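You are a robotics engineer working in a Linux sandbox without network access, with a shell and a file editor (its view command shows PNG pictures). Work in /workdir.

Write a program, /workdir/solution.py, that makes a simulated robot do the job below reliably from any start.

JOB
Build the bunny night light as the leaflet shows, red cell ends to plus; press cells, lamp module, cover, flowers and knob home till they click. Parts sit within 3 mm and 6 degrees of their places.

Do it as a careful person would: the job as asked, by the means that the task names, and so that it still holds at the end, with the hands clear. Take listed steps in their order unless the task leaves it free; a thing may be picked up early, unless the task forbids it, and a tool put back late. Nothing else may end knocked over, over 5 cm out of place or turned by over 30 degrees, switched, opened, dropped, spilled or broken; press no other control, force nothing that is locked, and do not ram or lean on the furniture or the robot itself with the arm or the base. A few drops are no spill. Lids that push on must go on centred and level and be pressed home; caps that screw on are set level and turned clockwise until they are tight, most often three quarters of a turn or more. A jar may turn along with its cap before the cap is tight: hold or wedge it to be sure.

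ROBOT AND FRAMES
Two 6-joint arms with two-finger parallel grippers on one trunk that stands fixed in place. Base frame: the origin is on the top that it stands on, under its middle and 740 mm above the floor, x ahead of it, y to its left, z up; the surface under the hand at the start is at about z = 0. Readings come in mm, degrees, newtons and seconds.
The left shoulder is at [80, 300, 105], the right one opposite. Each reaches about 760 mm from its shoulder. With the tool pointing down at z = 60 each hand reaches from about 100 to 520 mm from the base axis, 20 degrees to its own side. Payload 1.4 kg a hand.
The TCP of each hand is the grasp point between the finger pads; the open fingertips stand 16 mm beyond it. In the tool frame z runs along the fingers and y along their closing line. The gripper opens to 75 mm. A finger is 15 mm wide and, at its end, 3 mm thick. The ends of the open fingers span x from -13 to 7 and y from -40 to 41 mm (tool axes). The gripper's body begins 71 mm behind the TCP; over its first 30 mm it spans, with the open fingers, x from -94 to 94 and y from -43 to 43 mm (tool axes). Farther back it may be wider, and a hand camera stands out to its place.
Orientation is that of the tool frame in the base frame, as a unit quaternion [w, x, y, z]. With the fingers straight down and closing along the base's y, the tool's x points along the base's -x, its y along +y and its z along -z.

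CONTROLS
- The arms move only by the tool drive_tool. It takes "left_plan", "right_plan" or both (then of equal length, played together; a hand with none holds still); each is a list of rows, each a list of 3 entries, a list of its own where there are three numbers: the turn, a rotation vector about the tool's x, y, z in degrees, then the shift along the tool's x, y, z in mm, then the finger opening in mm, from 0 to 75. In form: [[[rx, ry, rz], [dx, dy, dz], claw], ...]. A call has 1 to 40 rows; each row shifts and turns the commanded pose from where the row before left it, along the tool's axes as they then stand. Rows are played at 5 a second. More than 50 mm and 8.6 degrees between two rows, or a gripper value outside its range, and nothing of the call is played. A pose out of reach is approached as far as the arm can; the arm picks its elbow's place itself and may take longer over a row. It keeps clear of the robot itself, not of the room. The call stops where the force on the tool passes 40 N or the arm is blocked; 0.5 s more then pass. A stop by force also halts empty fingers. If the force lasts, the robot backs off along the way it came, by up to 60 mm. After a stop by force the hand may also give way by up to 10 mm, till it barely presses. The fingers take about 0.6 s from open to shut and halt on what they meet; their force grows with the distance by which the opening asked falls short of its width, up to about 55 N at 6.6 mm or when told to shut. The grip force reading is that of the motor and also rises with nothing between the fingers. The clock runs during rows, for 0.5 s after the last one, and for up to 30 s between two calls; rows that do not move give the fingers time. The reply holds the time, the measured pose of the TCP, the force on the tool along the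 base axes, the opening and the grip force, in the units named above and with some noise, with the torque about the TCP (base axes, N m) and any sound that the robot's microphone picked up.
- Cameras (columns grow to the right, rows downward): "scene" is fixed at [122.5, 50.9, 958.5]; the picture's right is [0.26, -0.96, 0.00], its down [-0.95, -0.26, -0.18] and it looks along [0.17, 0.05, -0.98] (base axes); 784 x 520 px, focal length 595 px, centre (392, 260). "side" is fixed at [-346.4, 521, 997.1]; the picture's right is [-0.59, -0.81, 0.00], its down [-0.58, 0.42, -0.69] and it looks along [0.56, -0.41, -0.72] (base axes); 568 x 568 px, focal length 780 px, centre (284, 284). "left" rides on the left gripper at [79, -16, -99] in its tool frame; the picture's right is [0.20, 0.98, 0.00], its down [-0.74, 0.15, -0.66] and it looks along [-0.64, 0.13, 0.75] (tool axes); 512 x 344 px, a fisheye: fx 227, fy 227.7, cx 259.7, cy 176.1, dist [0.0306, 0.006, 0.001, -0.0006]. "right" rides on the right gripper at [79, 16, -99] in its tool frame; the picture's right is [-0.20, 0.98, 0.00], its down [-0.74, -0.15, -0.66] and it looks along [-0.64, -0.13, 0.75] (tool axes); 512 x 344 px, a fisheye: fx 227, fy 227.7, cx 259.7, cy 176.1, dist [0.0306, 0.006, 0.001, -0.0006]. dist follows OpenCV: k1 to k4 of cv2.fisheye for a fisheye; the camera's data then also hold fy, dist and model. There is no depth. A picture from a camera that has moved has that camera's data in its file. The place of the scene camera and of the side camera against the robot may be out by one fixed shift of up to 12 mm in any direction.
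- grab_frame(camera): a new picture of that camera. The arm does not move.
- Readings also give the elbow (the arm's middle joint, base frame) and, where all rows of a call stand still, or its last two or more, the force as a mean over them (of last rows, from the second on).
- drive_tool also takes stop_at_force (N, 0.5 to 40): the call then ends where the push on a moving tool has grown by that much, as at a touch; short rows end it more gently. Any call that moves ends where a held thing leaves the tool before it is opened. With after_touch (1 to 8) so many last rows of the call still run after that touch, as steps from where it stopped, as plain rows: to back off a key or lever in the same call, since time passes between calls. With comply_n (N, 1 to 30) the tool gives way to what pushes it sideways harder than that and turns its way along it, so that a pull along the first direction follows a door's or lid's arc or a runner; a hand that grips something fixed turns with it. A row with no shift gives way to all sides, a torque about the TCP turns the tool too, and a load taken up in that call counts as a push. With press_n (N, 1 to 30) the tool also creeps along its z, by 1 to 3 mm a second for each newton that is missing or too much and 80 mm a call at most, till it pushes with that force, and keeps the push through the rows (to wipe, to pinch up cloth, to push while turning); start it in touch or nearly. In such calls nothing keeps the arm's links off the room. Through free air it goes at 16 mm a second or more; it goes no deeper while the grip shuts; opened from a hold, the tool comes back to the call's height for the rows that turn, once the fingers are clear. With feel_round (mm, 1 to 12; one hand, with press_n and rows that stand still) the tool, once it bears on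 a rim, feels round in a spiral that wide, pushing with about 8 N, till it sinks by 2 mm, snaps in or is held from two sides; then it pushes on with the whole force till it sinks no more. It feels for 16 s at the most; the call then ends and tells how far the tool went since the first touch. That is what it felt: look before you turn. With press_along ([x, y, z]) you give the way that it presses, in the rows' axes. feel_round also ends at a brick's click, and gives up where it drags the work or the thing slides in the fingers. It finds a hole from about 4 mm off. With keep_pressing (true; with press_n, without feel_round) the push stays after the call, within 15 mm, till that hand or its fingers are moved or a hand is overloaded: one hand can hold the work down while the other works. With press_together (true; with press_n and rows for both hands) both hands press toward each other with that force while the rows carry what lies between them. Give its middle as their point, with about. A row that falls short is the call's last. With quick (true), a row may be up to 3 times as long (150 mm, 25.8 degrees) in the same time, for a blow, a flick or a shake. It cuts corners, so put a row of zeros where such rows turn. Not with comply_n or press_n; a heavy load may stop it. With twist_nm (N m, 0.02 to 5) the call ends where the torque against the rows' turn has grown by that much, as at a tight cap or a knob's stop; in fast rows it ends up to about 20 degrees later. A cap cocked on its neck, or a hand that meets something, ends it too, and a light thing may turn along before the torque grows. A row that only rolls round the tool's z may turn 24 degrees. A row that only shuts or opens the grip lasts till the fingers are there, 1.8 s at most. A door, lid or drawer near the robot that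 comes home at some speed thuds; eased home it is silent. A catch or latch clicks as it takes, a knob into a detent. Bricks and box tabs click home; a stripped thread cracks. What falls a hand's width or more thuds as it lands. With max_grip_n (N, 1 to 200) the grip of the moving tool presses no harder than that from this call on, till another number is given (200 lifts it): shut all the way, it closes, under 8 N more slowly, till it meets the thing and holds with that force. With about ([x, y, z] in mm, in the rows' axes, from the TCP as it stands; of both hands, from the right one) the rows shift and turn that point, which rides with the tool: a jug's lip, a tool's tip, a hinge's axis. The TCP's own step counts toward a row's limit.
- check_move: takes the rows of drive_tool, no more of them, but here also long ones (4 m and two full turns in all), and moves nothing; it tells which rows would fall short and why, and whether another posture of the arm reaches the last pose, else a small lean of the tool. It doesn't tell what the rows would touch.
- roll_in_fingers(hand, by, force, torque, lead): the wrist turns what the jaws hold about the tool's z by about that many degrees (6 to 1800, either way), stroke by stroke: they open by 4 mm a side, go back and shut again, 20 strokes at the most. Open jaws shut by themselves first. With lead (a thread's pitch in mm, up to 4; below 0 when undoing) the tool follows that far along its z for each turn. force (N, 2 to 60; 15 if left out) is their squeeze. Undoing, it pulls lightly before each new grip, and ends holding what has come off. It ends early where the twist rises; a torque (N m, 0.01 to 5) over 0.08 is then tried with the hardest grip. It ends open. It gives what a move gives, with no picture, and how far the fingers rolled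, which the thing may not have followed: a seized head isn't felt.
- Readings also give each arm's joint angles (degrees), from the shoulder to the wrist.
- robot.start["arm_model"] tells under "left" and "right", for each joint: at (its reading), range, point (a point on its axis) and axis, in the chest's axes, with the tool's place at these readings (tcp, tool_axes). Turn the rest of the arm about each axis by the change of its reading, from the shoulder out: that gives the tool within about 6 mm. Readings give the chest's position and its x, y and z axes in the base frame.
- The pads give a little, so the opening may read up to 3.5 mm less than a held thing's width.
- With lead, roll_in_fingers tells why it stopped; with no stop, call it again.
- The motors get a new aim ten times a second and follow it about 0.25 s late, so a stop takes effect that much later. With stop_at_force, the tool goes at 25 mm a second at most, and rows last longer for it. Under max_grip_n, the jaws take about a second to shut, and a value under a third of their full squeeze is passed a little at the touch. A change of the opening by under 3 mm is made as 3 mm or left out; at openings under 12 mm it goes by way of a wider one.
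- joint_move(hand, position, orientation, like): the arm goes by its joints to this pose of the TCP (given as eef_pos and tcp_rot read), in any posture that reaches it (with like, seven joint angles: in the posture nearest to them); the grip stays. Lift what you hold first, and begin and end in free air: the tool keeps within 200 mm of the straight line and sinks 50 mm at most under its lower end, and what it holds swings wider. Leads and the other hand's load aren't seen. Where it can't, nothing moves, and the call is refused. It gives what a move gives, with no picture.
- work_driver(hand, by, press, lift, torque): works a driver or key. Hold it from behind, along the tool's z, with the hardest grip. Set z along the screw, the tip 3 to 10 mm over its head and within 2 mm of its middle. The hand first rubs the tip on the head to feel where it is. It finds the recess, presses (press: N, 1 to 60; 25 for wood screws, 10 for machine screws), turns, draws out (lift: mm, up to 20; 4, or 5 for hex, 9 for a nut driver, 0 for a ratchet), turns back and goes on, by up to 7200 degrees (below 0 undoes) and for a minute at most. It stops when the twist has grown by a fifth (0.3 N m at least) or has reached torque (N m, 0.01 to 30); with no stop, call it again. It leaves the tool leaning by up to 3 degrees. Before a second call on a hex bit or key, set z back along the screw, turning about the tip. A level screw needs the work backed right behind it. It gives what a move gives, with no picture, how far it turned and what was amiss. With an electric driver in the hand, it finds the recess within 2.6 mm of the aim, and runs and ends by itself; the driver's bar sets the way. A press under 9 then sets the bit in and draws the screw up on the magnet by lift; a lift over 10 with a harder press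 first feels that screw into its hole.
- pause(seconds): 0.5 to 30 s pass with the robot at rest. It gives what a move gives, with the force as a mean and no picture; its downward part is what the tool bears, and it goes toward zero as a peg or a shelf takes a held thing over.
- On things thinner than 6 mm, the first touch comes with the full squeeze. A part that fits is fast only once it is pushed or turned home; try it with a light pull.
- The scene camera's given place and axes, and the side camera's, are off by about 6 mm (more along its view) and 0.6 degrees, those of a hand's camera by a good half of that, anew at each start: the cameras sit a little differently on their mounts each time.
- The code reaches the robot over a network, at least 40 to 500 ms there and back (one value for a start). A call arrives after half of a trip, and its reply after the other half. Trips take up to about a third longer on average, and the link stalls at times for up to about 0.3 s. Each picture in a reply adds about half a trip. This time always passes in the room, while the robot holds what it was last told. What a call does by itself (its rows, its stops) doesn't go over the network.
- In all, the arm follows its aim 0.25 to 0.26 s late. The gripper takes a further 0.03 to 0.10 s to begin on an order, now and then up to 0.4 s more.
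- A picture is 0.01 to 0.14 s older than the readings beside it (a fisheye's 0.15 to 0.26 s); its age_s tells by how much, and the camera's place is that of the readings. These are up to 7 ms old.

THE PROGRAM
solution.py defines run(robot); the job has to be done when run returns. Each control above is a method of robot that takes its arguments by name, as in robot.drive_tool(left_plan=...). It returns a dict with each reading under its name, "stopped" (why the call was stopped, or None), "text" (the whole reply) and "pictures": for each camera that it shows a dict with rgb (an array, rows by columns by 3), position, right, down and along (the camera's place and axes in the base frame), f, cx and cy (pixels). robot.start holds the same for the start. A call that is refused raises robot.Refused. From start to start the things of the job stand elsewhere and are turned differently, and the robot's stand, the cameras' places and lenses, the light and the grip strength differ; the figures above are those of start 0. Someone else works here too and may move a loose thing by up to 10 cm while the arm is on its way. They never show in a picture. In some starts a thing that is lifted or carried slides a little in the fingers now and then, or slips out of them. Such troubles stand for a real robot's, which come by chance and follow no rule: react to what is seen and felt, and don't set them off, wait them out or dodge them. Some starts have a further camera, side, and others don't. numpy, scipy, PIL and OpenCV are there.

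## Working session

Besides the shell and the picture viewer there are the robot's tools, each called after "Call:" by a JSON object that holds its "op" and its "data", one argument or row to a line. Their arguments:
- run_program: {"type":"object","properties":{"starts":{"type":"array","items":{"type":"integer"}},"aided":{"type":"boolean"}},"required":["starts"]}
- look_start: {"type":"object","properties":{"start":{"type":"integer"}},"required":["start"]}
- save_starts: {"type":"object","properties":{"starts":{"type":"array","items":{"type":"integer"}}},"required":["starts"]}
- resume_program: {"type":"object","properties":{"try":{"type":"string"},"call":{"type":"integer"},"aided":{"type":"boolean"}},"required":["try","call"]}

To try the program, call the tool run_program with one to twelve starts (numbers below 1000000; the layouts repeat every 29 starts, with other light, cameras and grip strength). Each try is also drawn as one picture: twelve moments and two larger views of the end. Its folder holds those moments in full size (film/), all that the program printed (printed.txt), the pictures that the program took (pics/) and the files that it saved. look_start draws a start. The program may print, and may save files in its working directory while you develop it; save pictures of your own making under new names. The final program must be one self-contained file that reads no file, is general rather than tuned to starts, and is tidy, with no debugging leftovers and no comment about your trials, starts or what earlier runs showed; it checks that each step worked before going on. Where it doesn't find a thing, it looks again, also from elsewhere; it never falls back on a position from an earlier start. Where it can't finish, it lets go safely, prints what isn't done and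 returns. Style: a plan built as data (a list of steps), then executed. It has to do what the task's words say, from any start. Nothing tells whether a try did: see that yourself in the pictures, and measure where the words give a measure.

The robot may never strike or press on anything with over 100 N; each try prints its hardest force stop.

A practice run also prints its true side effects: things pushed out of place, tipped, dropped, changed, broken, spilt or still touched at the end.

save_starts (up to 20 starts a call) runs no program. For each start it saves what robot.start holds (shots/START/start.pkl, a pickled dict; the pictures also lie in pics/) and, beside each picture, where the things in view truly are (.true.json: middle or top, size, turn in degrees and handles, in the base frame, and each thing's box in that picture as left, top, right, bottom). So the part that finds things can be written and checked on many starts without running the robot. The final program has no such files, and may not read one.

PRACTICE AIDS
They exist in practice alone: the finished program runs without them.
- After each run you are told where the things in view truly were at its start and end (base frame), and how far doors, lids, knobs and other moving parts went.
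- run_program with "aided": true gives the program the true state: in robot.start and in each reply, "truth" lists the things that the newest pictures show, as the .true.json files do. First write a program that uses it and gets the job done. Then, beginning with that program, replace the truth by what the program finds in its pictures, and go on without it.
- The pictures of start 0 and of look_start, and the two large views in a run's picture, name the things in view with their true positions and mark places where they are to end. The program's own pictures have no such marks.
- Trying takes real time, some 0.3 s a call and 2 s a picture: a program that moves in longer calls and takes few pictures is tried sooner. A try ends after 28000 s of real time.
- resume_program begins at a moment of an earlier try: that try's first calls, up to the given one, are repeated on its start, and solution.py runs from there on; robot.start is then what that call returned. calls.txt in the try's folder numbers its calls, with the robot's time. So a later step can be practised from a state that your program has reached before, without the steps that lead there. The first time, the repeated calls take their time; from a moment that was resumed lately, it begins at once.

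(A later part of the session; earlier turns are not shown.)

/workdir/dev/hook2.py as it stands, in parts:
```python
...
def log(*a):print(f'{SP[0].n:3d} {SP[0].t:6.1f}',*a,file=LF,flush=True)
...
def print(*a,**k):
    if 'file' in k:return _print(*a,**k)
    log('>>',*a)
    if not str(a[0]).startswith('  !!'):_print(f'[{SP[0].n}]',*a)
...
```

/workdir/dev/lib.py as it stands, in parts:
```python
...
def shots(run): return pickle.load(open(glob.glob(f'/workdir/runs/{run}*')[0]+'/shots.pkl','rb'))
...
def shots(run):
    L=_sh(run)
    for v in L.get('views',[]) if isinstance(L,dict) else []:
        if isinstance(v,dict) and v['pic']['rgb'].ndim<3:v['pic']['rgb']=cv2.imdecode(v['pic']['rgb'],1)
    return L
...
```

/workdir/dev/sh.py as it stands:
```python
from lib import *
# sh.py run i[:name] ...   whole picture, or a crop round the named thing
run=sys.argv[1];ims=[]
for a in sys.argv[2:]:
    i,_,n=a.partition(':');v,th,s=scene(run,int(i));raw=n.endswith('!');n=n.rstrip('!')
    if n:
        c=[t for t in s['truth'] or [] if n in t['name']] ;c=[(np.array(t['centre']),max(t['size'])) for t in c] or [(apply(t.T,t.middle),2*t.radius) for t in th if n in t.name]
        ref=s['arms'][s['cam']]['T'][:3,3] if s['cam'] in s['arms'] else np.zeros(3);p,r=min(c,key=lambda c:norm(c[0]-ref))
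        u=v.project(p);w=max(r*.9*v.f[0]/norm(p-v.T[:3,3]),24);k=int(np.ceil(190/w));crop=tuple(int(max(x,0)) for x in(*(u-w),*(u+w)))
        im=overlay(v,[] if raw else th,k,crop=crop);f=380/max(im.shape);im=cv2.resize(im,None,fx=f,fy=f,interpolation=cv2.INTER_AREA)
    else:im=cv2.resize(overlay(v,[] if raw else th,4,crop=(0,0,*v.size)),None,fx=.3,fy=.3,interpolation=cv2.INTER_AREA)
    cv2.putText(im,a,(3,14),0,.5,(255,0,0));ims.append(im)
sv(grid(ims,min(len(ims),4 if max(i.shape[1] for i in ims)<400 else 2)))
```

Call:
{"op": "run_program", "data": {
  "starts": [42,50],
  "aided": true
}}

```text
start 42: the program ran to its end; ended at 851 s after 341 calls; force stops 0; side effects: none; picture: runs/021_start42/film.png
truly, at the start (base frame, mm): night light base middle [308.0, -14.0, 29.0], turned -94.0 degrees; yellow diffuser middle [342.0, -287.0, 27.0], turned -92.0 degrees; hollow bunny shade middle [268.0, 351.0, 19.0], turned 17.0 degrees; battery cell middle [269.0, -183.0, 16.0], turned -93.0 degrees; battery cell middle [314.0, -185.0, 16.0], turned -93.0 degrees; lamp module middle [278.0, -278.0, 25.0], turned -93.0 degrees; green lamp cover middle [288.0, 142.0, 32.0], turned -180.0 degrees; wooden dimmer knob middle [363.0, -223.0, 18.0], turned -93.0 degrees; pink flower peg middle [422.0, -187.0, 16.0], turned -93.0 degrees; pink flower peg middle [418.0, -242.0, 16.0], turned -93.0 degrees; pink flower peg middle [415.0, -297.0, 16.0], turned -93.0 degrees; night light fittings board middle [340.0, -242.0, 6.0], turned -93.0 degrees; night light cover board middle [372.0, 187.0, 5.0], turned -87.0 degrees; night light leaflet middle [627.0, -161.0, 133.0], turned -91.0 degrees
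truly, at the end (base frame, mm): night light base middle [308.0, -13.0, 29.0], turned -94.0 degrees; yellow diffuser middle [308.0, -12.0, 64.0], turned -95.0 degrees; hollow bunny shade middle [308.0, -1.0, 98.0], turned -94.0 degrees; battery cell middle [339.0, -16.0, 25.0], turned -95.0 degrees; battery cell middle [277.0, -11.0, 25.0], turned -94.0 degrees; lamp module middle [308.0, -14.0, 39.0], turned -94.0 degrees; green lamp cover middle [308.0, -13.0, 37.0], turned -94.0 degrees; wooden dimmer knob middle [270.0, -59.0, 56.0], turned -125.0 degrees; pink flower peg middle [266.0, 9.0, 53.0], turned -33.0 degrees; pink flower peg middle [264.0, -24.0, 53.0], turned -34.0 degrees; pink flower peg middle [276.0, 41.0, 53.0], turned -154.0 degrees; night light fittings board middle [341.0, -242.0, 6.0], turned -93.0 degrees; night light cover board middle [372.0, 187.0, 5.0], turned -87.0 degrees
[262] diffuser: the diffuser would not go home
[314] bunny: the bunny is not where it was
[341] The night light is built.

start 50: the program ran to its end; ended at 1234 s after 490 calls; force stops 0; side effects: none; picture: runs/021_start50/film.png
truly, at the start (base frame, mm): night light base middle [302.0, 151.0, 29.0], turned -91.0 degrees; yellow diffuser middle [385.0, -97.0, 27.0], turned -81.0 degrees; hollow bunny shade middle [211.0, 298.0, 45.0], turned 154.0 degrees; battery cell middle [294.0, -7.0, 16.0], turned -83.0 degrees; battery cell middle [339.0, -2.0, 16.0], turned -83.0 degrees; lamp module middle [320.0, -100.0, 25.0], turned -83.0 degrees; green lamp cover middle [357.0, 488.0, 31.0], turned -109.0 degrees; wooden dimmer knob middle [395.0, -31.0, 18.0], turned -83.0 degrees; pink flower peg middle [446.0, 16.0, 16.0], turned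 -83.0 degrees; pink flower peg middle [452.0, -39.0, 16.0], turned -83.0 degrees; pink flower peg middle [458.0, -94.0, 16.0], turned -83.0 degrees; night light cover board middle [335.0, 380.0, 5.0], turned -83.0 degrees; night light leaflet middle [618.0, 252.0, 133.0], turned -86.0 degrees; night light fittings board middle [375.0, -53.0, 6.0], turned -83.0 degrees
truly, at the end (base frame, mm): night light base middle [302.0, 150.0, 29.0], turned -91.0 degrees; yellow diffuser middle [302.0, 151.0, 64.0], turned -4.0 degrees; hollow bunny shade middle [211.0, 298.0, 45.0], turned 154.0 degrees; battery cell middle [271.0, 151.0, 25.0], turned -91.0 degrees; battery cell middle [333.0, 150.0, 25.0], turned -91.0 degrees; lamp module middle [302.0, 150.0, 39.0], turned -91.0 degrees; green lamp cover middle [302.0, 150.0, 37.0], turned -91.0 degrees; wooden dimmer knob middle [267.0, 103.0, 56.0], turned -79.0 degrees; pink flower peg middle [267.0, 203.0, 53.0], turned -91.0 degrees; pink flower peg middle [259.0, 137.0, 53.0], turned -91.0 degrees; pink flower peg middle [259.0, 170.0, 53.0], turned -92.0 degrees; night light cover board middle [335.0, 380.0, 5.0], turned -83.0 degrees
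[6] first cell: the cell is not where it was
[308] diffuser: the diffuser would not go home
[317] diffuser: the diffuser is not where it was
[447] diffuser: the diffuser would not go home
[477] bunny: the bunny is not where it was
[481] bunny: the bunny is not where it was
[483] bunny: neither arm can bring the bunny to its place
[485] bunny: neither arm can bring the bunny to its place
[487] bunny: neither arm can bring the bunny to its place
[489] bunny: neither arm can bring the bunny to its place
[490] Not done: bunny
```

```bash
cd /workdir; cat > dev/lg.sh <<'EOF'
#!/bin/sh
# lg.sh run from to
awk -v a=${2:-0} -v b=${3:-9999} '$1>=a && $1<=b' /workdir/runs/$1*/log.txt | sed 's/ang \[[^]]*\]//; s/  */ /g; s/\[ /[/g; s/ \]/]/g; s/ F \[[^]]*,\([^],]*\)\]/ F\1/' | cut -c1-150
EOF
chmod +x dev/lg.sh; dev/lg.sh 021_start42 | grep -v "look#" | cut -d' ' -f1,3- | head -130
```

```text
 6.9 scene#0 
 6.9 find fittings board [332.9 -249.2 6.] y87 t0 TRUE [340 -242 6] y-93 t0 seen 1.00
 6.9 find cover board [363.5 184. 4.5] y93 t0 TRUE [372 187 5] y-87 t0 seen 0.73
 6.9 find leaflet [608.3 -165.1 133.1] y-91 t0 TRUE [627 -161 133] y-91 t0 seen 0.00
 6.9 find base [300.4 -18.7 29.] y-94 t0 TRUE [308 -14 29] y-94 t0 seen 0.93
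 6.9 find cover [283.2 138.6 23.] y-180 t0 TRUE [288 142 32] y-180 t0 seen 1.00
 6.9 find cell [307.6 -190.9 15.8] y-94 t0 TRUE [314 -185 16] y-93 t0 seen 0.98
 6.9 find cell [262.4 -188.4 15.8] y-93 t0 TRUE [269 -183 16] y-93 t0 seen 0.98
 6.9 find lamp module [271.9 -284.6 25.] y87 t0 TRUE [278 -278 25] y-93 t0 seen 0.91
 6.9 find flower [409.1 -302.3 16.] y29 t0 TRUE [415 -297 16] y-93 t0 seen 0.95
 6.9 find flower [412.3 -247.5 16.] y25 t0 TRUE [418 -242 16] y-93 t0 seen 0.94
 6.9 find flower [415.5 -192.2 16.] y23 t0 TRUE [422 -187 16] y-93 t0 seen 0.91
 6.9 find diffuser [336.1 -293.2 26.5] y-0 t0 TRUE [342 -287 27] y-92 t0 seen 0.98
 6.9 find knob [356.9 -229. 17.5] y-0 t0 TRUE [363 -223 18] y-93 t0 seen 0.93
 6.9 find bunny [260.4 346.1 20.6] y9 t98 TRUE [268 351 19] y17 t97 seen 0.92
 6.9 PICK right effort 2 tool [-0. -0. -1.] cell [262.3 -188.2 15.8] y-93 t0 TRUE [269 -183 16] y-93 t0
 39.9 picked w 13.0 grip err [0.1 -0. 0.1 0.1 -0.1 0.]
 39.9 INSERT base [304.9 -17.1 28.9] y-94 t0 TRUE [308 -14 29] y-94 t0
 59.6 rest -3.2 off [0. 0.5 4.8] F 0.7 w 13.0
 63.1 >> !! 21 63.1 ['heard: snap']
 63.1 press True off [-0.9 1.7 -2.5] F 10.8 w 13.0
 66.0 rest -1.0 off [-0.1 1.3 -1.] F 2.1 w 13.0
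 68.7 DONE cell [335. -18.7 25.] y-94 t0 TRUE [339 -16 25] y-94 t0 | base [304.1 -16.4 29.] y-94 t0 TRUE [308 -14 29] y-94 t0
 68.7 PICK right effort 3 tool [-0. -0. -1.] cell [311.1 -187.3 15.8] y-93 t0 TRUE [314 -185 16] y-93 t0
 80.5 picked w 13.0 grip err [0.4 -0. -0.4 0.2 -0.2 0.2]
 80.5 INSERT base [304.4 -16.2 28.9] y-94 t0 TRUE [308 -14 29] y-94 t0
 97.0 rest -2.5 off [0.3 -0. 5.5] F 0.6 w 13.0
 99.7 >> !! 38 99.7 ['heard: snap']
 99.7 press True off [-0.8 1.1 -1.7] F 11.8 w 13.0
 102.6 rest -0.3 off [-0.3 0.8 -0.3] F 2.6 w 13.0
 105.2 DONE cell [273.3 -13.7 24.9] y-94 t0 TRUE [277 -11 25] y-94 t0 | base [304.2 -15.9 29.] y-94 t0 TRUE [308 -13 29] y-95 t0
 105.2 PICK right effort 0 tool [0. 0. -1.] lamp module [276.5 -280.8 25.] y87 t0 TRUE [278 -278 25] y-93 t0
 120.8 picked w 15.0 grip err [1.1 0.1 0.9 -0.1 0.3 0.1]
 120.8 INSERT base [304.6 -15.6 29.] y-94 t0 TRUE [308 -13 29] y-95 t0
 137.8 rest -1.4 off [-0.2 0.2 5.6] F 1.2 w 15.0
 142.4 >> !! 58 142.4 ['heard: snap']
 142.4 press True off [-1.1 0.8 -2.7] F 21.0 w 15.0
 145.7 rest -0.7 off [0.5 0.1 -0.7] F 0.8 w 15.0
 148.5 DONE lamp module [304.6 -15.5 39.5] y86 t0 TRUE [308 -14 39] y-94 t1 | base [304.7 -15.4 29.] y-94 t0 TRUE [308 -14 29] y-95 t0
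 148.5 PICK left effort 6 tool [0. 0. -1.] cover [286. 142.6 23.] y-179 t0 TRUE [288 142 32] y-180 t0
 162.8 find cover [285.1 141.7 32.] y-180 t0 TRUE [288 142 32] y-180 t0 seen 0.94
 173.0 picked w 39.2 grip err [-0.4 0. 0.7 -0. -0. -0.1]
 173.0 INSERT base [305.8 -14.1 28.9] y-94 t0 TRUE [308 -14 29] y-95 t0
 209.0 rest -4.3 off [-0.8 0.2 2.7] F -1.8 w 39.2
 214.6 >> !! 85 214.6 ['heard: snap']
 214.6 press True off [-0.4 2.1 -1.4] F 19.3 w 39.2
 218.2 rest 0.7 off [-0.9 -0.4 0.7] F 0.5 w 39.2
 220.8 DONE cover [306.6 -14.4 36.9] y-94 t0 TRUE [308 -14 37] y-94 t0 | base [306.6 -14.4 28.9] y-94 t0 TRUE [308 -14 29] y-95 t0
 220.8 PICK right effort 4 tool [0. 0. -1.] flower [415.1 -297.1 16.] y27 t0 TRUE [416 -296 16] y-93 t0
 241.3 picked w 20.9 grip err [0. -0. 0.4 0.1 0. 0.]
 241.3 INSERT base [306.3 -13.9 29.] y-94 t0 TRUE [308 -14 29] y-95 t0
104 rest -0.2 off [-0.1 0. 6.8] F 1.8 w 20.9
105 >> !! 105 268.2 ['heard: snap']
105 press True off [0.1 -0.6 -0.4] F 13.1 w 20.9
106 rest 1.1 off [-0.1 0.1 1.1] F 1.5 w 20.9
108 DONE flower [274.1 40.4 53.] y-34 t0 TRUE [276 41 53] y-155 t0 | base [306.3 -14.1 28.9] y-94 t0 TRUE [308 -14 29] y-95 t0
108 PICK right effort 0 tool [0. 0. -1.] flower [421.5 -186.9 16.] y26 t0 TRUE [422 -187 16] y-93 t0
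114 picked w 20.9 grip err [-1.6 -0. -0.7 0. -0.2 -0.3]
114 INSERT base [306.2 -14. 29.] y-94 t0 TRUE [308 -14 29] y-95 t0
122 rest -1.5 off [-0.2 0.3 5.5] F 1.5 w 20.9
123 >> !! 123 309.5 ['heard: snap']
123 press True off [-1.4 0.9 -0.8] F 12.1 w 20.9
124 rest 0.5 off [-0.5 0.4 0.5] F 1.6 w 20.9
126 DONE flower [264.5 8.2 53.] y86 t0 TRUE [266 9 53] y-33 t0 | base [306.2 -14. 29.] y-94 t0 TRUE [308 -14 29] y-95 t0
126 PICK right effort 0 tool [0. 0. -1.] flower [418.2 -242.1 16.] y26 t0 TRUE [419 -242 16] y-93 t0
132 picked w 20.9 grip err [0.9 0. 1.7 -0. 0.4 0.]
132 INSERT base [306.2 -14. 29.] y-94 t0 TRUE [308 -14 29] y-95 t0
139 rest -0.6 off [-0.1 -0.7 6.4] F 2.1 w 20.9
140 >> !! 140 348.5 ['heard: snap']
140 press True off [-1.3 0.6 -0.7] F 14.5 w 20.9
141 rest 0.4 off [-0.6 -0.1 0.4] F 3.4 w 20.9
143 DONE flower [262.1 -24.7 53.] y86 t0 TRUE [264 -24 53] y-34 t0 | base [306.3 -14. 29.] y-94 t0 TRUE [308 -13 29] y-94 t0
143 PICK right effort 0 tool [-0. -0. -1.] knob [363. -223.9 17.6] y-3 t0 TRUE [364 -223 18] y-93 t0
149 picked w 20.9 grip err [0.9 -0. 0.2 0. 0. -0.]
149 INSERT base [306.2 -14. 29.] y-94 t0 TRUE [308 -13 29] y-94 t0
157 rest 0.2 off [0.3 -1.5 11.2] F 0.7 w 20.9
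160 rest 0.1 off [1.4 0.4 11.4] F 4.1 w 20.9
163 rest 0.2 off [1.3 -1.6 11.5] F 3.1 w 20.9
165 rest -0.3 off [1.7 -0.1 11.2] F 1.0 w 20.9
168 rest -4.5 off [-0.6 -0.6 6.7] F -0.5 w 20.9
169 >> !! 169 419.3 ['heard: snap']
169 press True off [0.2 -0.8 0.2] F 12.7 w 20.9
170 rest 1.5 off [0.2 -0.1 1.5] F 1.6 w 20.9
172 DONE knob [268.9 -59.3 55.5] y-34 t0 TRUE [270 -59 56] y-125 t0 | base [306.4 -13.9 29.] y-94 t0 TRUE [308 -13 29] y-94 t0
172 PICK right effort 0 tool [0. -0. -1.] diffuser [342.1 -288. 26.5] y-1 t0 TRUE [343 -287 27] y-91 t0
178 picked w 25.3 grip err [0.2 -0.1 -0.6 0.2 0. 0.2]
178 INSERT base [306.3 -13.8 29.] y-94 t0 TRUE [308 -13 29] y-94 t0
185 rest -0.6 off [-0.2 -0.3 12.9] F 3.1 w 25.3
188 rest -1.2 off [0. -0.2 12.3] F 1.9 w 25.3
191 rest 0.4 off [0.5 -2. 13.9] F 1.5 w 25.3
194 rest -0.3 off [1.7 0.3 13.6] F 1.5 w 25.3
196 rest -0.1 off [0.4 -1.6 13.5] F 2.7 w 25.3
206 rest -0.4 off [1.3 -1.8 13.1] F 2.4 w 25.3
208 rest -0.0 off [0.6 0.2 13.5] F 2.5 w 25.3
211 rest 0.3 off [-0.6 -2.9 13.8] F 1.7 w 25.3
214 rest -0.5 off [2.5 -0.7 13.3] F 1.8 w 25.3
217 rest -1.3 off [-0.4 0.1 12.2] F 2.0 w 25.3
232 rest -0.6 off [1.2 -2.7 12.9] F 1.3 w 25.3
234 rest -0.4 off [2.6 -0.1 13.1] F 2.9 w 25.3
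236 rest -0.1 off [-0.5 -2.5 13.4] F 3.2 w 25.3
239 rest -0.5 off [2.9 -1.8 13.] F 1.7 w 25.3
242 rest -1.9 off [-0.6 1.1 11.6] F -0.3 w 25.3
243 rest 1.6 off [-0.2 0.7 11.2] F 4.0 w 25.3
250 rest 0.0 off [0.7 -3.3 13.5] F 2.7 w 25.3
253 rest 0.1 off [2.5 1.1 13.6] F 1.7 w 25.3
255 rest 0.3 off [-2.1 -0.6 13.9] F 3.5 w 25.3
258 rest -0.5 off [2.6 -3.3 13.4] F 1.5 w 25.3
261 rest -0.0 off [1.5 1.4 13.5] F 1.3 w 25.3
262 >> diffuser: the diffuser would not go home
263 SET DOWN [296. -160. 9.] 0.0
267 rest 1.3 off [-10. -146.7 -35.8] F 4.1 w 25.3
269 PICK right effort 1 tool [-0. 0. -1.] diffuser [296. -160. 26.5] y7 t0 TRUE [296 -159 28] y-82 t8
271 find diffuser [295.2 -159.8 28.6] y7 t6 TRUE [296 -159 28] y-82 t8 seen 0.79
275 find diffuser [295.3 -161.4 29.9] y4 t10 TRUE [296 -159 28] y-82 t8 seen 0.77
277 picked w 25.3 grip err [2.8 1.6 -1.5 -3.4 3.2 3.8]
277 INSERT base [306.5 -14. 29.1] y-94 t0 TRUE [308 -13 29] y-94 t0
289 rest -5.3 off [-0.7 0. 8.2] F -1.0 w 25.3
290 rest -3.7 off [-0.8 -0.3 2.5] F 2.5 w 25.3
291 rest 1.7 off [-0.7 -0.2 2.2] F 3.1 w 25.3
292 rest 2.2 off [-1. -0. 2.2] F 3.8 w 25.3
295 DONE diffuser [306.7 -14.2 63.6] y-4 t0 TRUE [307 -13 64] y-95 t0 | base [306.7 -14.2 29.1] y-94 t0 TRUE [308 -13 29] y-94 t0
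295 PICK left effort 60 tool [0.3 -0.6 -0.7] bunny [265.8 350.8 20.3] y9 t98 TRUE [268 351 19] y17 t97
305 picked w 63.1 grip err [1.5 0. -0. 0.1 0.4 -0.3]
305 SET DOWN [310.5 206. 17.] 24.000000000000004
309 rest -0.6 off [5. 218.4 -29.6] F 1.4 w 63.1
312 PICK left effort 10 tool [0.2 0.1 -1.] bunny [301.2 202. 47.5] y12 t0 TRUE [306 204 47] y-10 t0
314 find bunny [305.8 204. 47.5] y-10 t0 TRUE [306 204 47] y-10 t0 seen 0.69
314 >> bunny: the bunny is not where it was
316 PICK left effort 16 tool [0.2 0. -1.] bunny [305.8 204. 47.5] y-10 t0 TRUE [306 204 47] y-10 t0
322 picked w 42.2 grip err [0.3 -0. -0.3 0. 0. 0.]
```

```bash
cd /workdir; dev/lg.sh 021_start42 172 295 | grep "look#" | cut -d' ' -f1,3-; echo; dev/lg.sh 021_start50 200 | grep -v "look#" | cut -d' ' -f1,3- | sed 's/rest [^ ]* off//; s/ F .*//' | tr '\n' ';' | sed 's/;\([0-9]* [A-Za-z>]\)/\n\1/g'
```

```text
174 look#37 r j [-0.1 -0.5 1.5] fitt100 base70 diff95 
176 look#38 r j [0.3 0.3 -0.3] fitt100 base66 diff88 
180 look#39 r j [-0.7 0.9 -1.2] fitt100 mat99 base87 | held 0.98/44 ERR [-0.5 -0.4 0.8] y0 t0/0
182 look#40 r j [0. -0.2 -0.1] fitt98 mat100 base87 | held 0.98/43 ERR [0. -0.3 -0.1] y0 t0/0
201 look#41 r j [-0.1 0.1 -0.4] fitt99 mat100 base87 | held 0.98/44 ERR [-0.5 -0.8 -0.5] y0 t0/3
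203 look#42 r j [-0.1 0.1 -0.1] fitt100 mat100 base90 | held 1.00/43 ERR [-0.9 -0.6 -0.3] y0 t0/3
222 look#43 r j [-0.3 0.5 -0.2] fitt100 mat99 base87 | held 0.98/44 ERR [-0.1 -0.2 -0.9] y0 t0/3
226 look#44 r j [0.3 -0.9 -0.2] fitt100 mat100 base85 | held 1.00/43 ERR [-0.7 0. 0.] y0 t0/3
230 look#45 r j [-0.2 0.7 -0.1] fitt100 mat100 base86 | held 1.00/42 ERR [-1. -0.7 -0.3] y0 t0/3
248 look#46 r j [-0.2 0.5 -0.4] fitt100 mat99 base87 | held 0.98/41 ERR [0.3 -0.6 0.3] y0 t3/4 GRIP [-1.8 -0.2 -0.8 0.1 -2.7 0.]
265 look#47 r j [-0.3 0.2 -0.2] fitt76 mat100 base69 | held 0.90/41 ERR [0.3 0.1 -0.4] y0 t0/1
271 look#48 r j [0.1 -0.4 0.4] fitt100 mat100 base73 diff61 
273 look#49 r j [-0.2 -0.6 0.] fitt100 mat100 base67 diff84 
275 look#50 r j [0. 0.3 -0.1] fitt100 mat100 base68 diff58 
279 look#51 r j [-0.2 0. -0.5] mat100 base83 | held 0.95/44 ERR [-1.7 0.2 2.1] y0 t6/4 GRIP [-2.2 -1.6 0.3 3.3 -6.1 0.3]
283 look#52 r j [-0.3 1.1 -0.4] mat99 base88 | held 0.93/43 ERR [-1.8 0.6 1.7] y0 t0/4
287 look#53 r j [0.2 0.1 0.1] mat100 base87 | held 1.00/48 ERR [-1.3 0.6 2.] y0 t0/4
295 look#54 r j [1.2 -0.3 -0.5] mat100 base82 diff86 

200 picked w 25.2 grip err [0.1 -0. 0.8 -0. -0.1 -0.2]
200 INSERT base [301.1 149.4 29.1] y-91 t0 TRUE [302 150 29] y-91 t0;216  [-1.3 -3.4 12.2];219  [-1.4 -1. 11.9];220  [-0.9 -1.2 11.8];222  [-1.3 -2.8 11.1];223  [-1.9 -2.4 11.3];226  [-2. -1.1 10.9];227  [-1. -1.3 11.];230  [-1.8 -1.8 11.1];231  [-2.1 -1.9 10.7];247  [0.1 -2.6 7.7];248  [0.3 -2.4 7.1];250  [-1.5 -0. 8.1];252  [-1.5 -2.8 8.5];254  [1.5 -1.7 9.4];256  [-2.4 -1.4 9.3];270  [-0.7 -2.7 11.5];271  [-0.1 -2.9 11.2];274  [-0.3 -0.8 11.1];275  [-1.3 0.8 10.1];277  [-0.5 0.4 10.3];279  [2.8 -0.3 11.3];282  [-3.2 1. 10.3];283  [-2.1 0.6 10.];296  [0.4 -1.5 10.1];297  [0.2 -1.4 9.9];299  [3.8 2.5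 11.];302  [-1.6 -0.2 9.8];303  [-1.3 0. 9.4];305  [2.5 -1.6 10.4];307  [0.2 2.7 8.9]
308 >> diffuser: the diffuser would not go home
309 SET DOWN [267. -287.9 0.] 0.0;313  [-36.9 -437.5 -47.7]
315 PICK right effort 21 tool [-0. 0.3 -0.9] diffuser [267. -287.9 17.5] y-38 t0 TRUE [261 -278 18] y-134 t0
317 find diffuser [259. -279.1 17.3] y-37 t3 TRUE [261 -278 18] y-134 t0 seen 1.00
317 >> diffuser: the diffuser is not where it was
319 PICK right effort 25 tool [0. -0.3 -1.] diffuser [259. -279.1 17.3] y-37 t3 TRUE [261 -278 18] y-134 t0
324 find diffuser [258.8 -282.3 17.5] y-38 t0 TRUE [261 -278 18] y-134 t0 seen 0.97
328 picked w 25.2 grip err [-0.9 -0. -0. -0.8 -0.1 -2.3]
328 INSERT base [300.9 150. 29.1] y-91 t0 TRUE [302 150 29] y-91 t0;345  [-0.3 -2.4 11.7];346  [-1. -2.3 10.9];349  [-1.3 -2. 11.2];350  [-1.7 -1.5 11.];353  [-2. -2.3 11.6];354  [-1.2 -3. 11.3];357  [-1. 0.2 11.];358  [-0.9 0.4 10.7];361  [-2. -1.4 14.3];375  [1.9 -0.7 14.2];378  [-0.3 0.4 13.8];381  [-1.9 -2.9 15.2];384  [0.2 -0. 11.8];385  [0.2 0.3 11.3];388  [-2.2 -1.4 9.5];389  [-2. -1. 10.4];401  [-0.1 -3.7 11.7];402  [-0.3 -3.2 12.];405  [-0.3 -1.4 11.9];406  [-0.1 -1.3 11.9];409  [-3.1 -2.8 11.6];410  [-2.9 -2.7 11.3];413  [1.2 -2.8 11.3];414  [1.4 -3.1 11.2];417  [-0.5 -0.9 11.1];418  [-0.8 -0.7 11.];430  [-0.8 -3.6 10.9];431  [-1. -3.7 11.2];434  [-0.4 -1.4 11.1];435  [0.1 -1.7 10.8];438  [-2.5 -1.8 11.2];439  [-2.8 -1.6 11.1];441  [0.5 -4.3 11.6];442  [0.2 -3.8 11.3];445  [-0.9 0.1 11.];446  [-0.4 -0.4 11.3]
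447 >> diffuser: the diffuser would not go home
448 SET DOWN [330.1 17.4 9.] 0.0;452  [28. -133.9 -39.6]
454 PICK left effort 7 tool [0. 0. -1.] diffuser [330.1 17.4 26.5] y99 t0 TRUE [329 15 27] y7 t0
463 picked w 25.2 grip err [-1.9 0. 0.2 -0. -0.3 -0.8]
463 INSERT base [301.3 150.2 29.] y-91 t0 TRUE [302 150 29] y-91 t0;469  [0.2 0.4 9.3];470  [0.9 0.6 3.2];471  [1.3 0.6 0.4];472  [1.3 0.7 0.3]
475 DONE diffuser [301.4 150.2 63.5] y89 t0 TRUE [302 151 64] y-4 t0 | base [301.4 150.2 29.] y-91 t0 TRUE [302 150 29] y-91 t0
475 PICK left effort 10 tool [-0.1 0.1 -1.] bunny [215. 297.2 47.1] y-13 t10 TRUE [211 298 45] y154 t16
477 find bunny [219.4 295.1 44.8] y-16 t10 TRUE [211 298 45] y154 t16 seen 0.51
477 >> bunny: the bunny is not where it was
479 PICK left effort 19 tool [-0.1 0.1 -1.] bunny [219.4 295.1 44.8] y-16 t10 TRUE [211 298 45] y154 t16
481 find bunny [214. 298.4 41.9] y162 t4 TRUE [211 298 45] y154 t16 seen 0.54
481 >> bunny: the bunny is not where it was
483 >> bunny: neither arm can bring the bunny to its place
485 >> bunny: neither arm can bring the bunny to its place
487 >> bunny: neither arm can bring the bunny to its place
489 >> bunny: neither arm can bring the bunny to its place
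490 >> Not done: bunny
490 cpu 101.529838754;
```

```bash
cd /workdir; dev/lg.sh 021_start50 190 | grep "look#\|PICK\|scene#\|side#" | cut -d' ' -f1,3- ; dev/lg.sh 021_start50 0 190 | grep "rest\|find bunny\|find cover\|>> [a-z]" | cut -d' ' -f2- | cut -c1-90; cd dev; python sh.py 021_start42 40:diff 41:diff 46:diff 53:diff
```

```text
192 PICK right effort 20 tool [0.3 -0.1 -0.9] diffuser [382.5 -98.1 26.5] y2 t0 TRUE [384 -97 27] y-82 t0
194 look#43 r j [-1.6 0.8 1.6] fitt100 diff77 
196 look#44 r j [0.1 -0.4 0.4] fitt100 diff89 
198 look#45 r j [-0.1 0.1 -0.2] fitt100 diff57 
202 look#46 r j [-1.8 3.5 -1.] fitt68 mat92 base83 bunn27 | held 1.00/45 ERR [-0.8 -0.3 0.1] y0 t0/1
206 look#47 r j [-0.2 -3.1 -1.2] fitt100 mat77 base78 bunn38 | held 0.98/47 ERR [0.1 -0.4 -1.4] y0 t0/5
209 look#48 r j [-1.5 2.5 -0.3] fitt58 mat91 base81 bunn28 | held 0.96/46 ERR [0.1 0. -0.3] y0 t0/4
213 look#49 r j [-0.5 -0.3 -0.1] fitt99 mat87 base82 bunn31 | held 0.96/46 ERR [0.5 -0.4 -0.3] y0 t1/3
236 look#50 r j [0.4 -0.1 4.1] fitt90 mat89 base83 bunn28 | held 1.00/46 ERR [3. 0.3 2.8] y0 t0/4
240 look#51 r j [-1.2 -0.4 -5.] fitt89 mat76 base77 bunn31 | held 0.93/44 ERR [0.5 0.2 -1.2] y0 t0/5 GRIP [-1.6 -0.1 -0.6 0.1 -0.2 -0.1]
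244 look#52 r j [-2.5 -0.1 -7.6] fitt93 mat67 base82 bunn24 | held 0.95/44 ERR [-5.2 -1.1 -7.4] y0 t0/4
261 look#53 r j [-1.1 0.9 -0.] fitt88 mat81 base82 bunn29 | held 0.96/46 ERR [0.5 -0. -1.2] y0 t1/2 GRIP [1.3 -0.2 2.1 0.2 1.3 -0.4]
265 look#54 r j [0.4 -1.7 0.5] fitt100 mat87 base80 bunn31 | held 1.00/45 ERR [1.2 0.6 -1.3] y0 t0/1
268 look#55 r j [0.3 -1.3 -0.4] fitt100 mat81 base80 bunn32 | held 1.00/45 ERR [0.3 -0.1 -1.9] y0 t0/1
287 look#56 r j [-0.5 -0.7 -0.4] fitt99 mat81 base79 bunn33 | held 0.93/45 ERR [1.2 -0.4 -3.5] y0 t0/8
291 look#57 r j [0.3 -0.7 -0.3] fitt100 mat84 base81 bunn35 | held 0.98/47 ERR [1.5 -0. -3.8] y0 t0/8
293 look#58 r j [-0.3 0.4 0.2] fitt93 mat85 base81 bunn32 | held 1.00/47 ERR [1. -0. -3.7] y0 t0/8
311 look#59 r j [0. 0. 0.] | held 0.91/44 ERR [3.6 0.8 -4.9] y0 t0/9
315 PICK right effort 21 tool [-0. 0.3 -0.9] diffuser [267. -287.9 17.5] y-38 t0 TRUE [261 -278 18] y-134 t0
317 look#60 r j [0.1 -0.5 -0.6] fitt100 diff19 
319 PICK right effort 25 tool [0. -0.3 -1.] diffuser [259. -279.1 17.3] y-37 t3 TRUE [261 -278 18] y-134 t0
322 look#61 r j [-0.1 0.4 -0.4] diff83 
324 look#62 r j [0.4 0.1 0.1] diff69 
326 look#63 r j [0. 0.1 -0.4] diff98 
330 look#64 r j [-1.7 3.2 -0.9] fitt100 mat96 base87 bunn20 | held 0.89/47 ERR [0.6 0. -0.7] y0 t1/1
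334 look#65 r j [-0.7 -2.7 2.6] fitt100 mat96 base87 bunn19 | held 0.98/46 ERR [2.1 -0.2 1.5] y0 t1/1
338 look#66 r j [-0.8 2.9 -2.4] fitt99 mat97 base87 bunn17 | held 0.89/46 ERR [0.7 0.2 -1.2] y0 t1/1
342 look#67 r j [-0.2 -1.1 -0.5] fitt99 mat98 base85 bunn24 | held 0.93/45 ERR [0.6 -0.4 -1.9] y0 t0/1
366 look#68 r j [-0.9 1. -0.9] fitt100 mat95 base80 bunn26 | held 0.91/46 ERR [3.1 0.1 -0.8] y0 t1/5
370 look#69 r j [-1.5 0.3 -0.7] fitt99 mat93 base85 bunn22 | held 0.91/46 ERR [2.1 -0.1 -1.8] y0 t0/4
372 look#70 r j [0.8 1.5 2.8] fitt100 mat94 base87 bunn23 | held 0.91/46 ERR [4.2 -0.5 0.2] y0 t1/4
392 look#71 r j [-0.7 -0.3 -1.6] fitt99 mat95 base84 bunn26 | held 0.91/43 ERR [1.3 0.3 -2.] y0 t1/2 GRIP [-0.1 -0.2 -3.3 0.1 0.6 -0.3]
394 look#72 r j [-0. -1.3 -0.] fitt100 mat96 base85 bunn25 | held 0.93/44 ERR [1.3 0.6 -1.8] y0 t0/1
398 look#73 r j [0.4 0.1 0.3] fitt100 mat93 base86 bunn27 | held 0.86/43 ERR [1.5 -0. -2.] y0 t1/1
423 look#74 r j [0.4 -1.2 -0.7] fitt100 mat94 base83 bunn29 | held 0.86/42 ERR [1.5 0.6 -3.] y0 t0/1 GRIP [-1.1 -0.1 -0.5 0. -0.1 -0.1]
427 look#75 r j [-0.5 -0.1 -0.4] fitt99 mat94 base82 bunn22 | held 0.90/42 ERR [1.5 0.8 -2.8] y0 t0/1
450 look#76 r j [1.1 0.2 0.9] fitt98 mat92 base73 bunn37 | held 0.98/43 ERR [1.8 0. -3.8] y0 t1/1
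454 PICK left effort 7 tool [0. 0. -1.] diffuser [330.1 17.4 26.5] y99 t0 TRUE [329 15 27] y7 t0
457 look#77 l j [1.4 0.5 -0.6] fitt100 mat96 base75 diff98 
459 look#78 l j [-0.1 -0.2 0.2] fitt100 mat97 base74 diff98 
461 look#79 l j [-0.1 -0.9 -0.4] fitt98 mat100 base68 diff57 
465 look#80 l j [-0.5 -0.2 0.7] fitt100 mat92 base81 bunn20 | held 0.86/43 ERR [0.3 0.2 0.5] y0 t0/0
467 look#81 l j [0.2 0. -0.] fitt99 mat85 base78 bunn16 | held 0.98/41 ERR [0.8 0.6 0.8] y0 t0/0
475 look#82 l j [0.6 -0.4 -1.2] fitt100 mat88 base80 bunn21 diff100 
475 PICK left effort 10 tool [-0.1 0.1 -1.] bunny [215. 297.2 47.1] y-13 t10 TRUE [211 298 45] y154 t16
477 look#83 l j [1. 0.6 -0.1] fitt98 mat93 base78 bunn26 
479 PICK left effort 19 tool [-0.1 0.1 -1.] bunny [219.4 295.1 44.8] y-16 t10 TRUE [211 298 45] y154 t16
481 look#84 l j [-0. -0.3 -0.4] fitt100 mat97 base78 bunn35 
3 6.8 find cover board [321.5 388.8 4.5] y96 t0 TRUE [335 380 5] y-83 t0 seen 0.81
3 6.8 find cover [345.6 495.7 30.2] y-109 t5 TRUE [357 488 31] y-109 t5 seen 1.00
3 6.8 find bunny [203.6 302.7 45.5] y-13 t10 TRUE [211 298 45] y154 t16 seen 0.67
6 29.4 >> first cell: the cell is not where it was
31 79.8 rest -3.3 off [-1.1 -1.3 4.6] F 2.4 w 12.6
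33 87.5 rest 0.6 off [-0.5 -1.8 0.6] F 1.4 w 12.6
51 123.8 rest -3.3 off [-0.1 -0.3 4.7] F 0.7 w 12.6
53 131.0 rest -0.8 off [-1. 0.2 -0.8] F 2.8 w 12.6
78 185.6 rest -0.4 off [0.7 0.6 6.6] F 0.3 w 14.3
81 192.7 rest -0.5 off [0.7 0.2 -0.5] F 2.6 w 14.3
236.8 rest -4.0 off [0.3 0.5 3.] F -1.7 w 38.1
245.7 rest 0.2 off [0.7 0.1 0.2] F 1.3 w 38.1
283.4 rest -0.3 off [0.5 -0.4 6.7] F 2.5 w 20.6
288.5 rest 1.2 off [0.5 0.1 1.3] F 3.2 w 20.6
324.4 rest -0.5 off [-1.8 -2.6 6.5] F 0.4 w 21.0
337.0 rest 6.3 off [-1.9 -2.5 6.3] F 2.9 w 21.0
353.1 rest -2.7 off [-1. -0.3 4.3] F 0.4 w 21.0
360.4 rest 0.0 off [-1.2 -0.6 0.1] F 1.1 w 21.0
393.8 rest -2.3 off [0.4 -1.9 4.7] F 1.2 w 20.6
400.9 rest -0.3 off [-0.8 -1.5 -0.3] F 2.9 w 20.6
437.0 rest -7.0 off [0.7 -2.1 4.] F -0.9 w 20.6
443.7 rest 0.4 off [0.7 -1.5 0.4] F 0.8 w 20.6
```

View /workdir/dev/v.png

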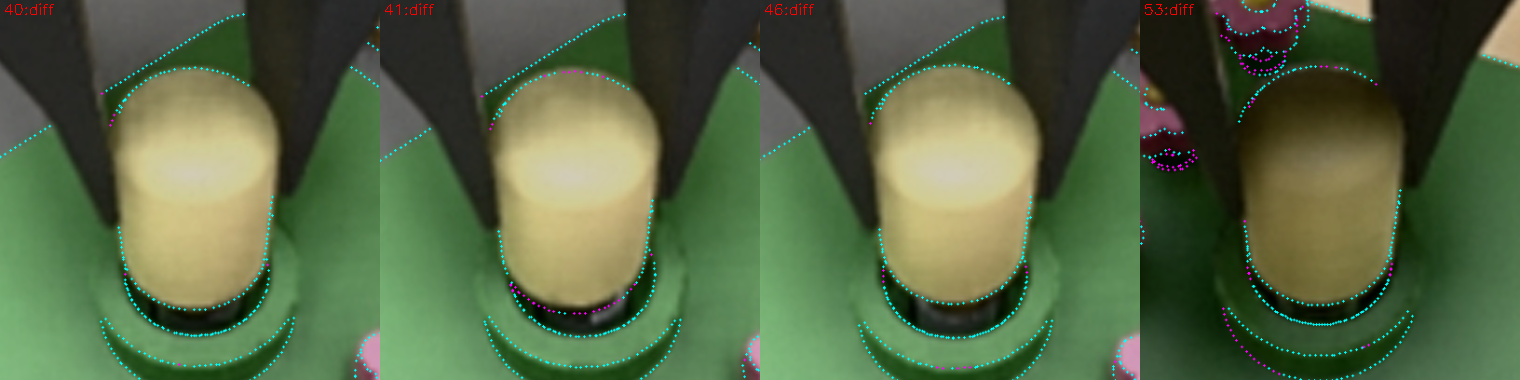

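```bash
cd /workdir/dev; python sh.py 021_start50 46 47 50 52; python - <<'EOF'
from lib import *
V=shots('021_start50')['views']
for i in list(range(38,56))+[64,65,66,67]:
    a=V[i]['arms']['right'];print(i,V[i]['n'],a['q'].round(1),a['T'][:3,3].round(1),[t['centre'] for t in V[i]['truth'] if a['load'] and a['load'] in t['name']][:1],V[i]['pic'].get('age_s'))
EOF
cd ..; dev/lg.sh 021_start50 100 192 | grep "look#" | cut -d' ' -f1,3- | cut -c1-100
```

```text
38 166 [ 64.   40.8  57.6  64.1  82.  -26.1] [257.3 133.5  84.7] [[267.0, 203.0, 53.0]] 0.194
39 176 [33.  39.9 67.4 74.9 90.4 80.8] [390.1 -30.   52.6] [] 0.207
40 178 [33.  40.2 71.5 69.6 90.8 80.9] [393.3 -29.9  32.8] [] 0.193
41 182 [ 56.6  41.1  55.3  84.2  90.8 100.2] [267.3 102.2  94.9] [[269.0, 103.0, 79.0]] 0.2
42 186 [56.8 41.4 56.7 83.  90.7 99.7] [265.5 102.8  86.8] [[267.0, 103.0, 71.0]] 0.22
43 194 [ 34.2  20.3  92.3  55.6 105.2  42.8] [376.5 -95.4  72. ] [] 0.212
44 196 [ 33.8  20.2  92.9  54.3 105.4  42.8] [380.2 -96.9  70.7] [] 0.198
45 198 [ 33.8  21.4  97.   49.3 105.3  42.9] [379.  -97.8  45. ] [] 0.211
46 202 [ 60.4  58.3  19.   84.   86.4 -14.5] [300.4 148.2 113.5] [[303.0, 153.0, 95.0]] 0.22
47 206 [ 60.3  54.1  30.1  77.9  86.  -14.6] [299.8 141.9  99.4] [[302.0, 145.0, 82.0]] 0.2
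48 209 [ 60.4  57.2  22.9  81.4  85.9 -14.6] [299.  149.1 105.4] [[301.0, 153.0, 87.0]] 0.195
49 213 [ 60.2  55.3  24.9  80.3  86.3 -14.5] [301.5 146.4 112.5] [[304.0, 150.0, 94.0]] 0.199
50 236 [ 60.5  55.5  26.9  79.3  85.8 -14.6] [299.7 146.5 107.4] [[301.0, 149.0, 85.0]] 0.213
51 240 [ 60.5  56.5  25.6  80.2  85.8 -14.7] [298.1 145.9  98.6] [[300.0, 150.0, 82.0]] 0.194
52 244 [ 60.2  58.1  20.2  83.3  85.9 -14.6] [299.  145.  101.9] [[303.0, 152.0, 93.0]] 0.215
53 261 [ 60.4  56.6  24.5  81.   85.9 -14.6] [298.9 146.  103. ] [[301.0, 150.0, 84.0]] 0.216
54 265 [ 60.   51.6  33.6  75.2  85.3 -14.5] [300.5 143.1 107. ] [[302.0, 147.0, 88.0]] 0.21
55 268 [ 60.1  52.6  32.3  75.9  85.  -14.3] [299.8 143.7 104.2] [[302.0, 148.0, 86.0]] 0.208
64 330 [61.7 58.1 18.9 84.6 97.  16.7] [295.7 150.  114.1] [[299.0, 153.0, 97.0]] 0.224
65 334 [61.4 54.7 27.6 79.6 97.5 16.9] [298.9 143.9 108.7] [[302.0, 146.0, 89.0]] 0.215
66 338 [61.4 58.  21.1 82.8 97.2 16.8] [299.  150.2 105.6] [[302.0, 153.0, 89.0]] 0.205
67 342 [61.4 55.6 27.4 79.6 96.9 16.5] [297.8 145.9  99. ] [[301.0, 148.0, 83.0]] 0.193
109 look#26 l j [1.1 0.2 -2.5] fitt100 flow88 flow88 flow90 diff67 knob71 
111 look#27 l j [-1.2 0.5 1.1] fitt100 flow79 flow73 flow77 diff75 knob76 
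113 look#28 l j [-0.2 -0.8 0.3] fitt99 flow71 flow75 flow83 diff91 knob70 
117 look#29 l j [-1.4 0.1 0.4] fitt100 mat86 base74 bunn15 | held 0.78/78 ERR [-1.2 0.3 1.] y-0 t0/0
121 look#30 l j [0.2 0.6 0.4] fitt98 mat91 base72 bunn11 | held 0.69/81 ERR [-1.1 -0.3 1.3] y-0 t0/0
131 look#31 r j [0.6 -1. 2.] fitt99 base75 flow84 flow84 diff75 knob97 
133 look#32 r j [0.6 -0.9 0.3] fitt98 base51 flow71 flow78 diff88 knob74 
137 look#33 r j [1.1 -1.6 -1.9] mat95 base75 bunn42 | held 0.42/81 ERR [-0.3 0.3 1.1] y-1 t0/4
148 look#34 r j [-0.6 0.3 -0.2] mat95 base77 bunn36 | held 0.54/80 ERR [0.1 0.2 0.1] y-1 t0/2
157 look#35 r j [-0.2 -0.4 1.8] fitt100 base84 flow82 diff89 knob90 
159 look#36 r j [0.6 -0. 0.3] fitt100 base79 flow75 diff75 knob87 
163 look#37 r j [0.9 -0.6 -1.5] fitt100 mat97 base70 bunn38 | held 0.56/84 ERR [-1.2 0.4 1.1] y-1 t0
166 look#38 r j [-0.5 -0.1 -0.3] fitt100 mat98 base65 bunn57 | held 0.53/87 ERR [-0.9 -0.6 0.5] y0 t
176 look#39 r j [-0.2 1. 1.5] fitt100 knob75 
178 look#40 r j [0.1 0.1 0.1] fitt100 knob76 
182 look#41 r j [-0.1 0.7 -0.9] fitt99 base87 | held 0.79/43 ERR [0.2 0.3 0.7] y0 t0/1
186 look#42 r j [-0.1 0.1 -0.2] fitt97 base85 | held 0.91/43 ERR [-0. -0.2 0.7] y0 t0/0
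```

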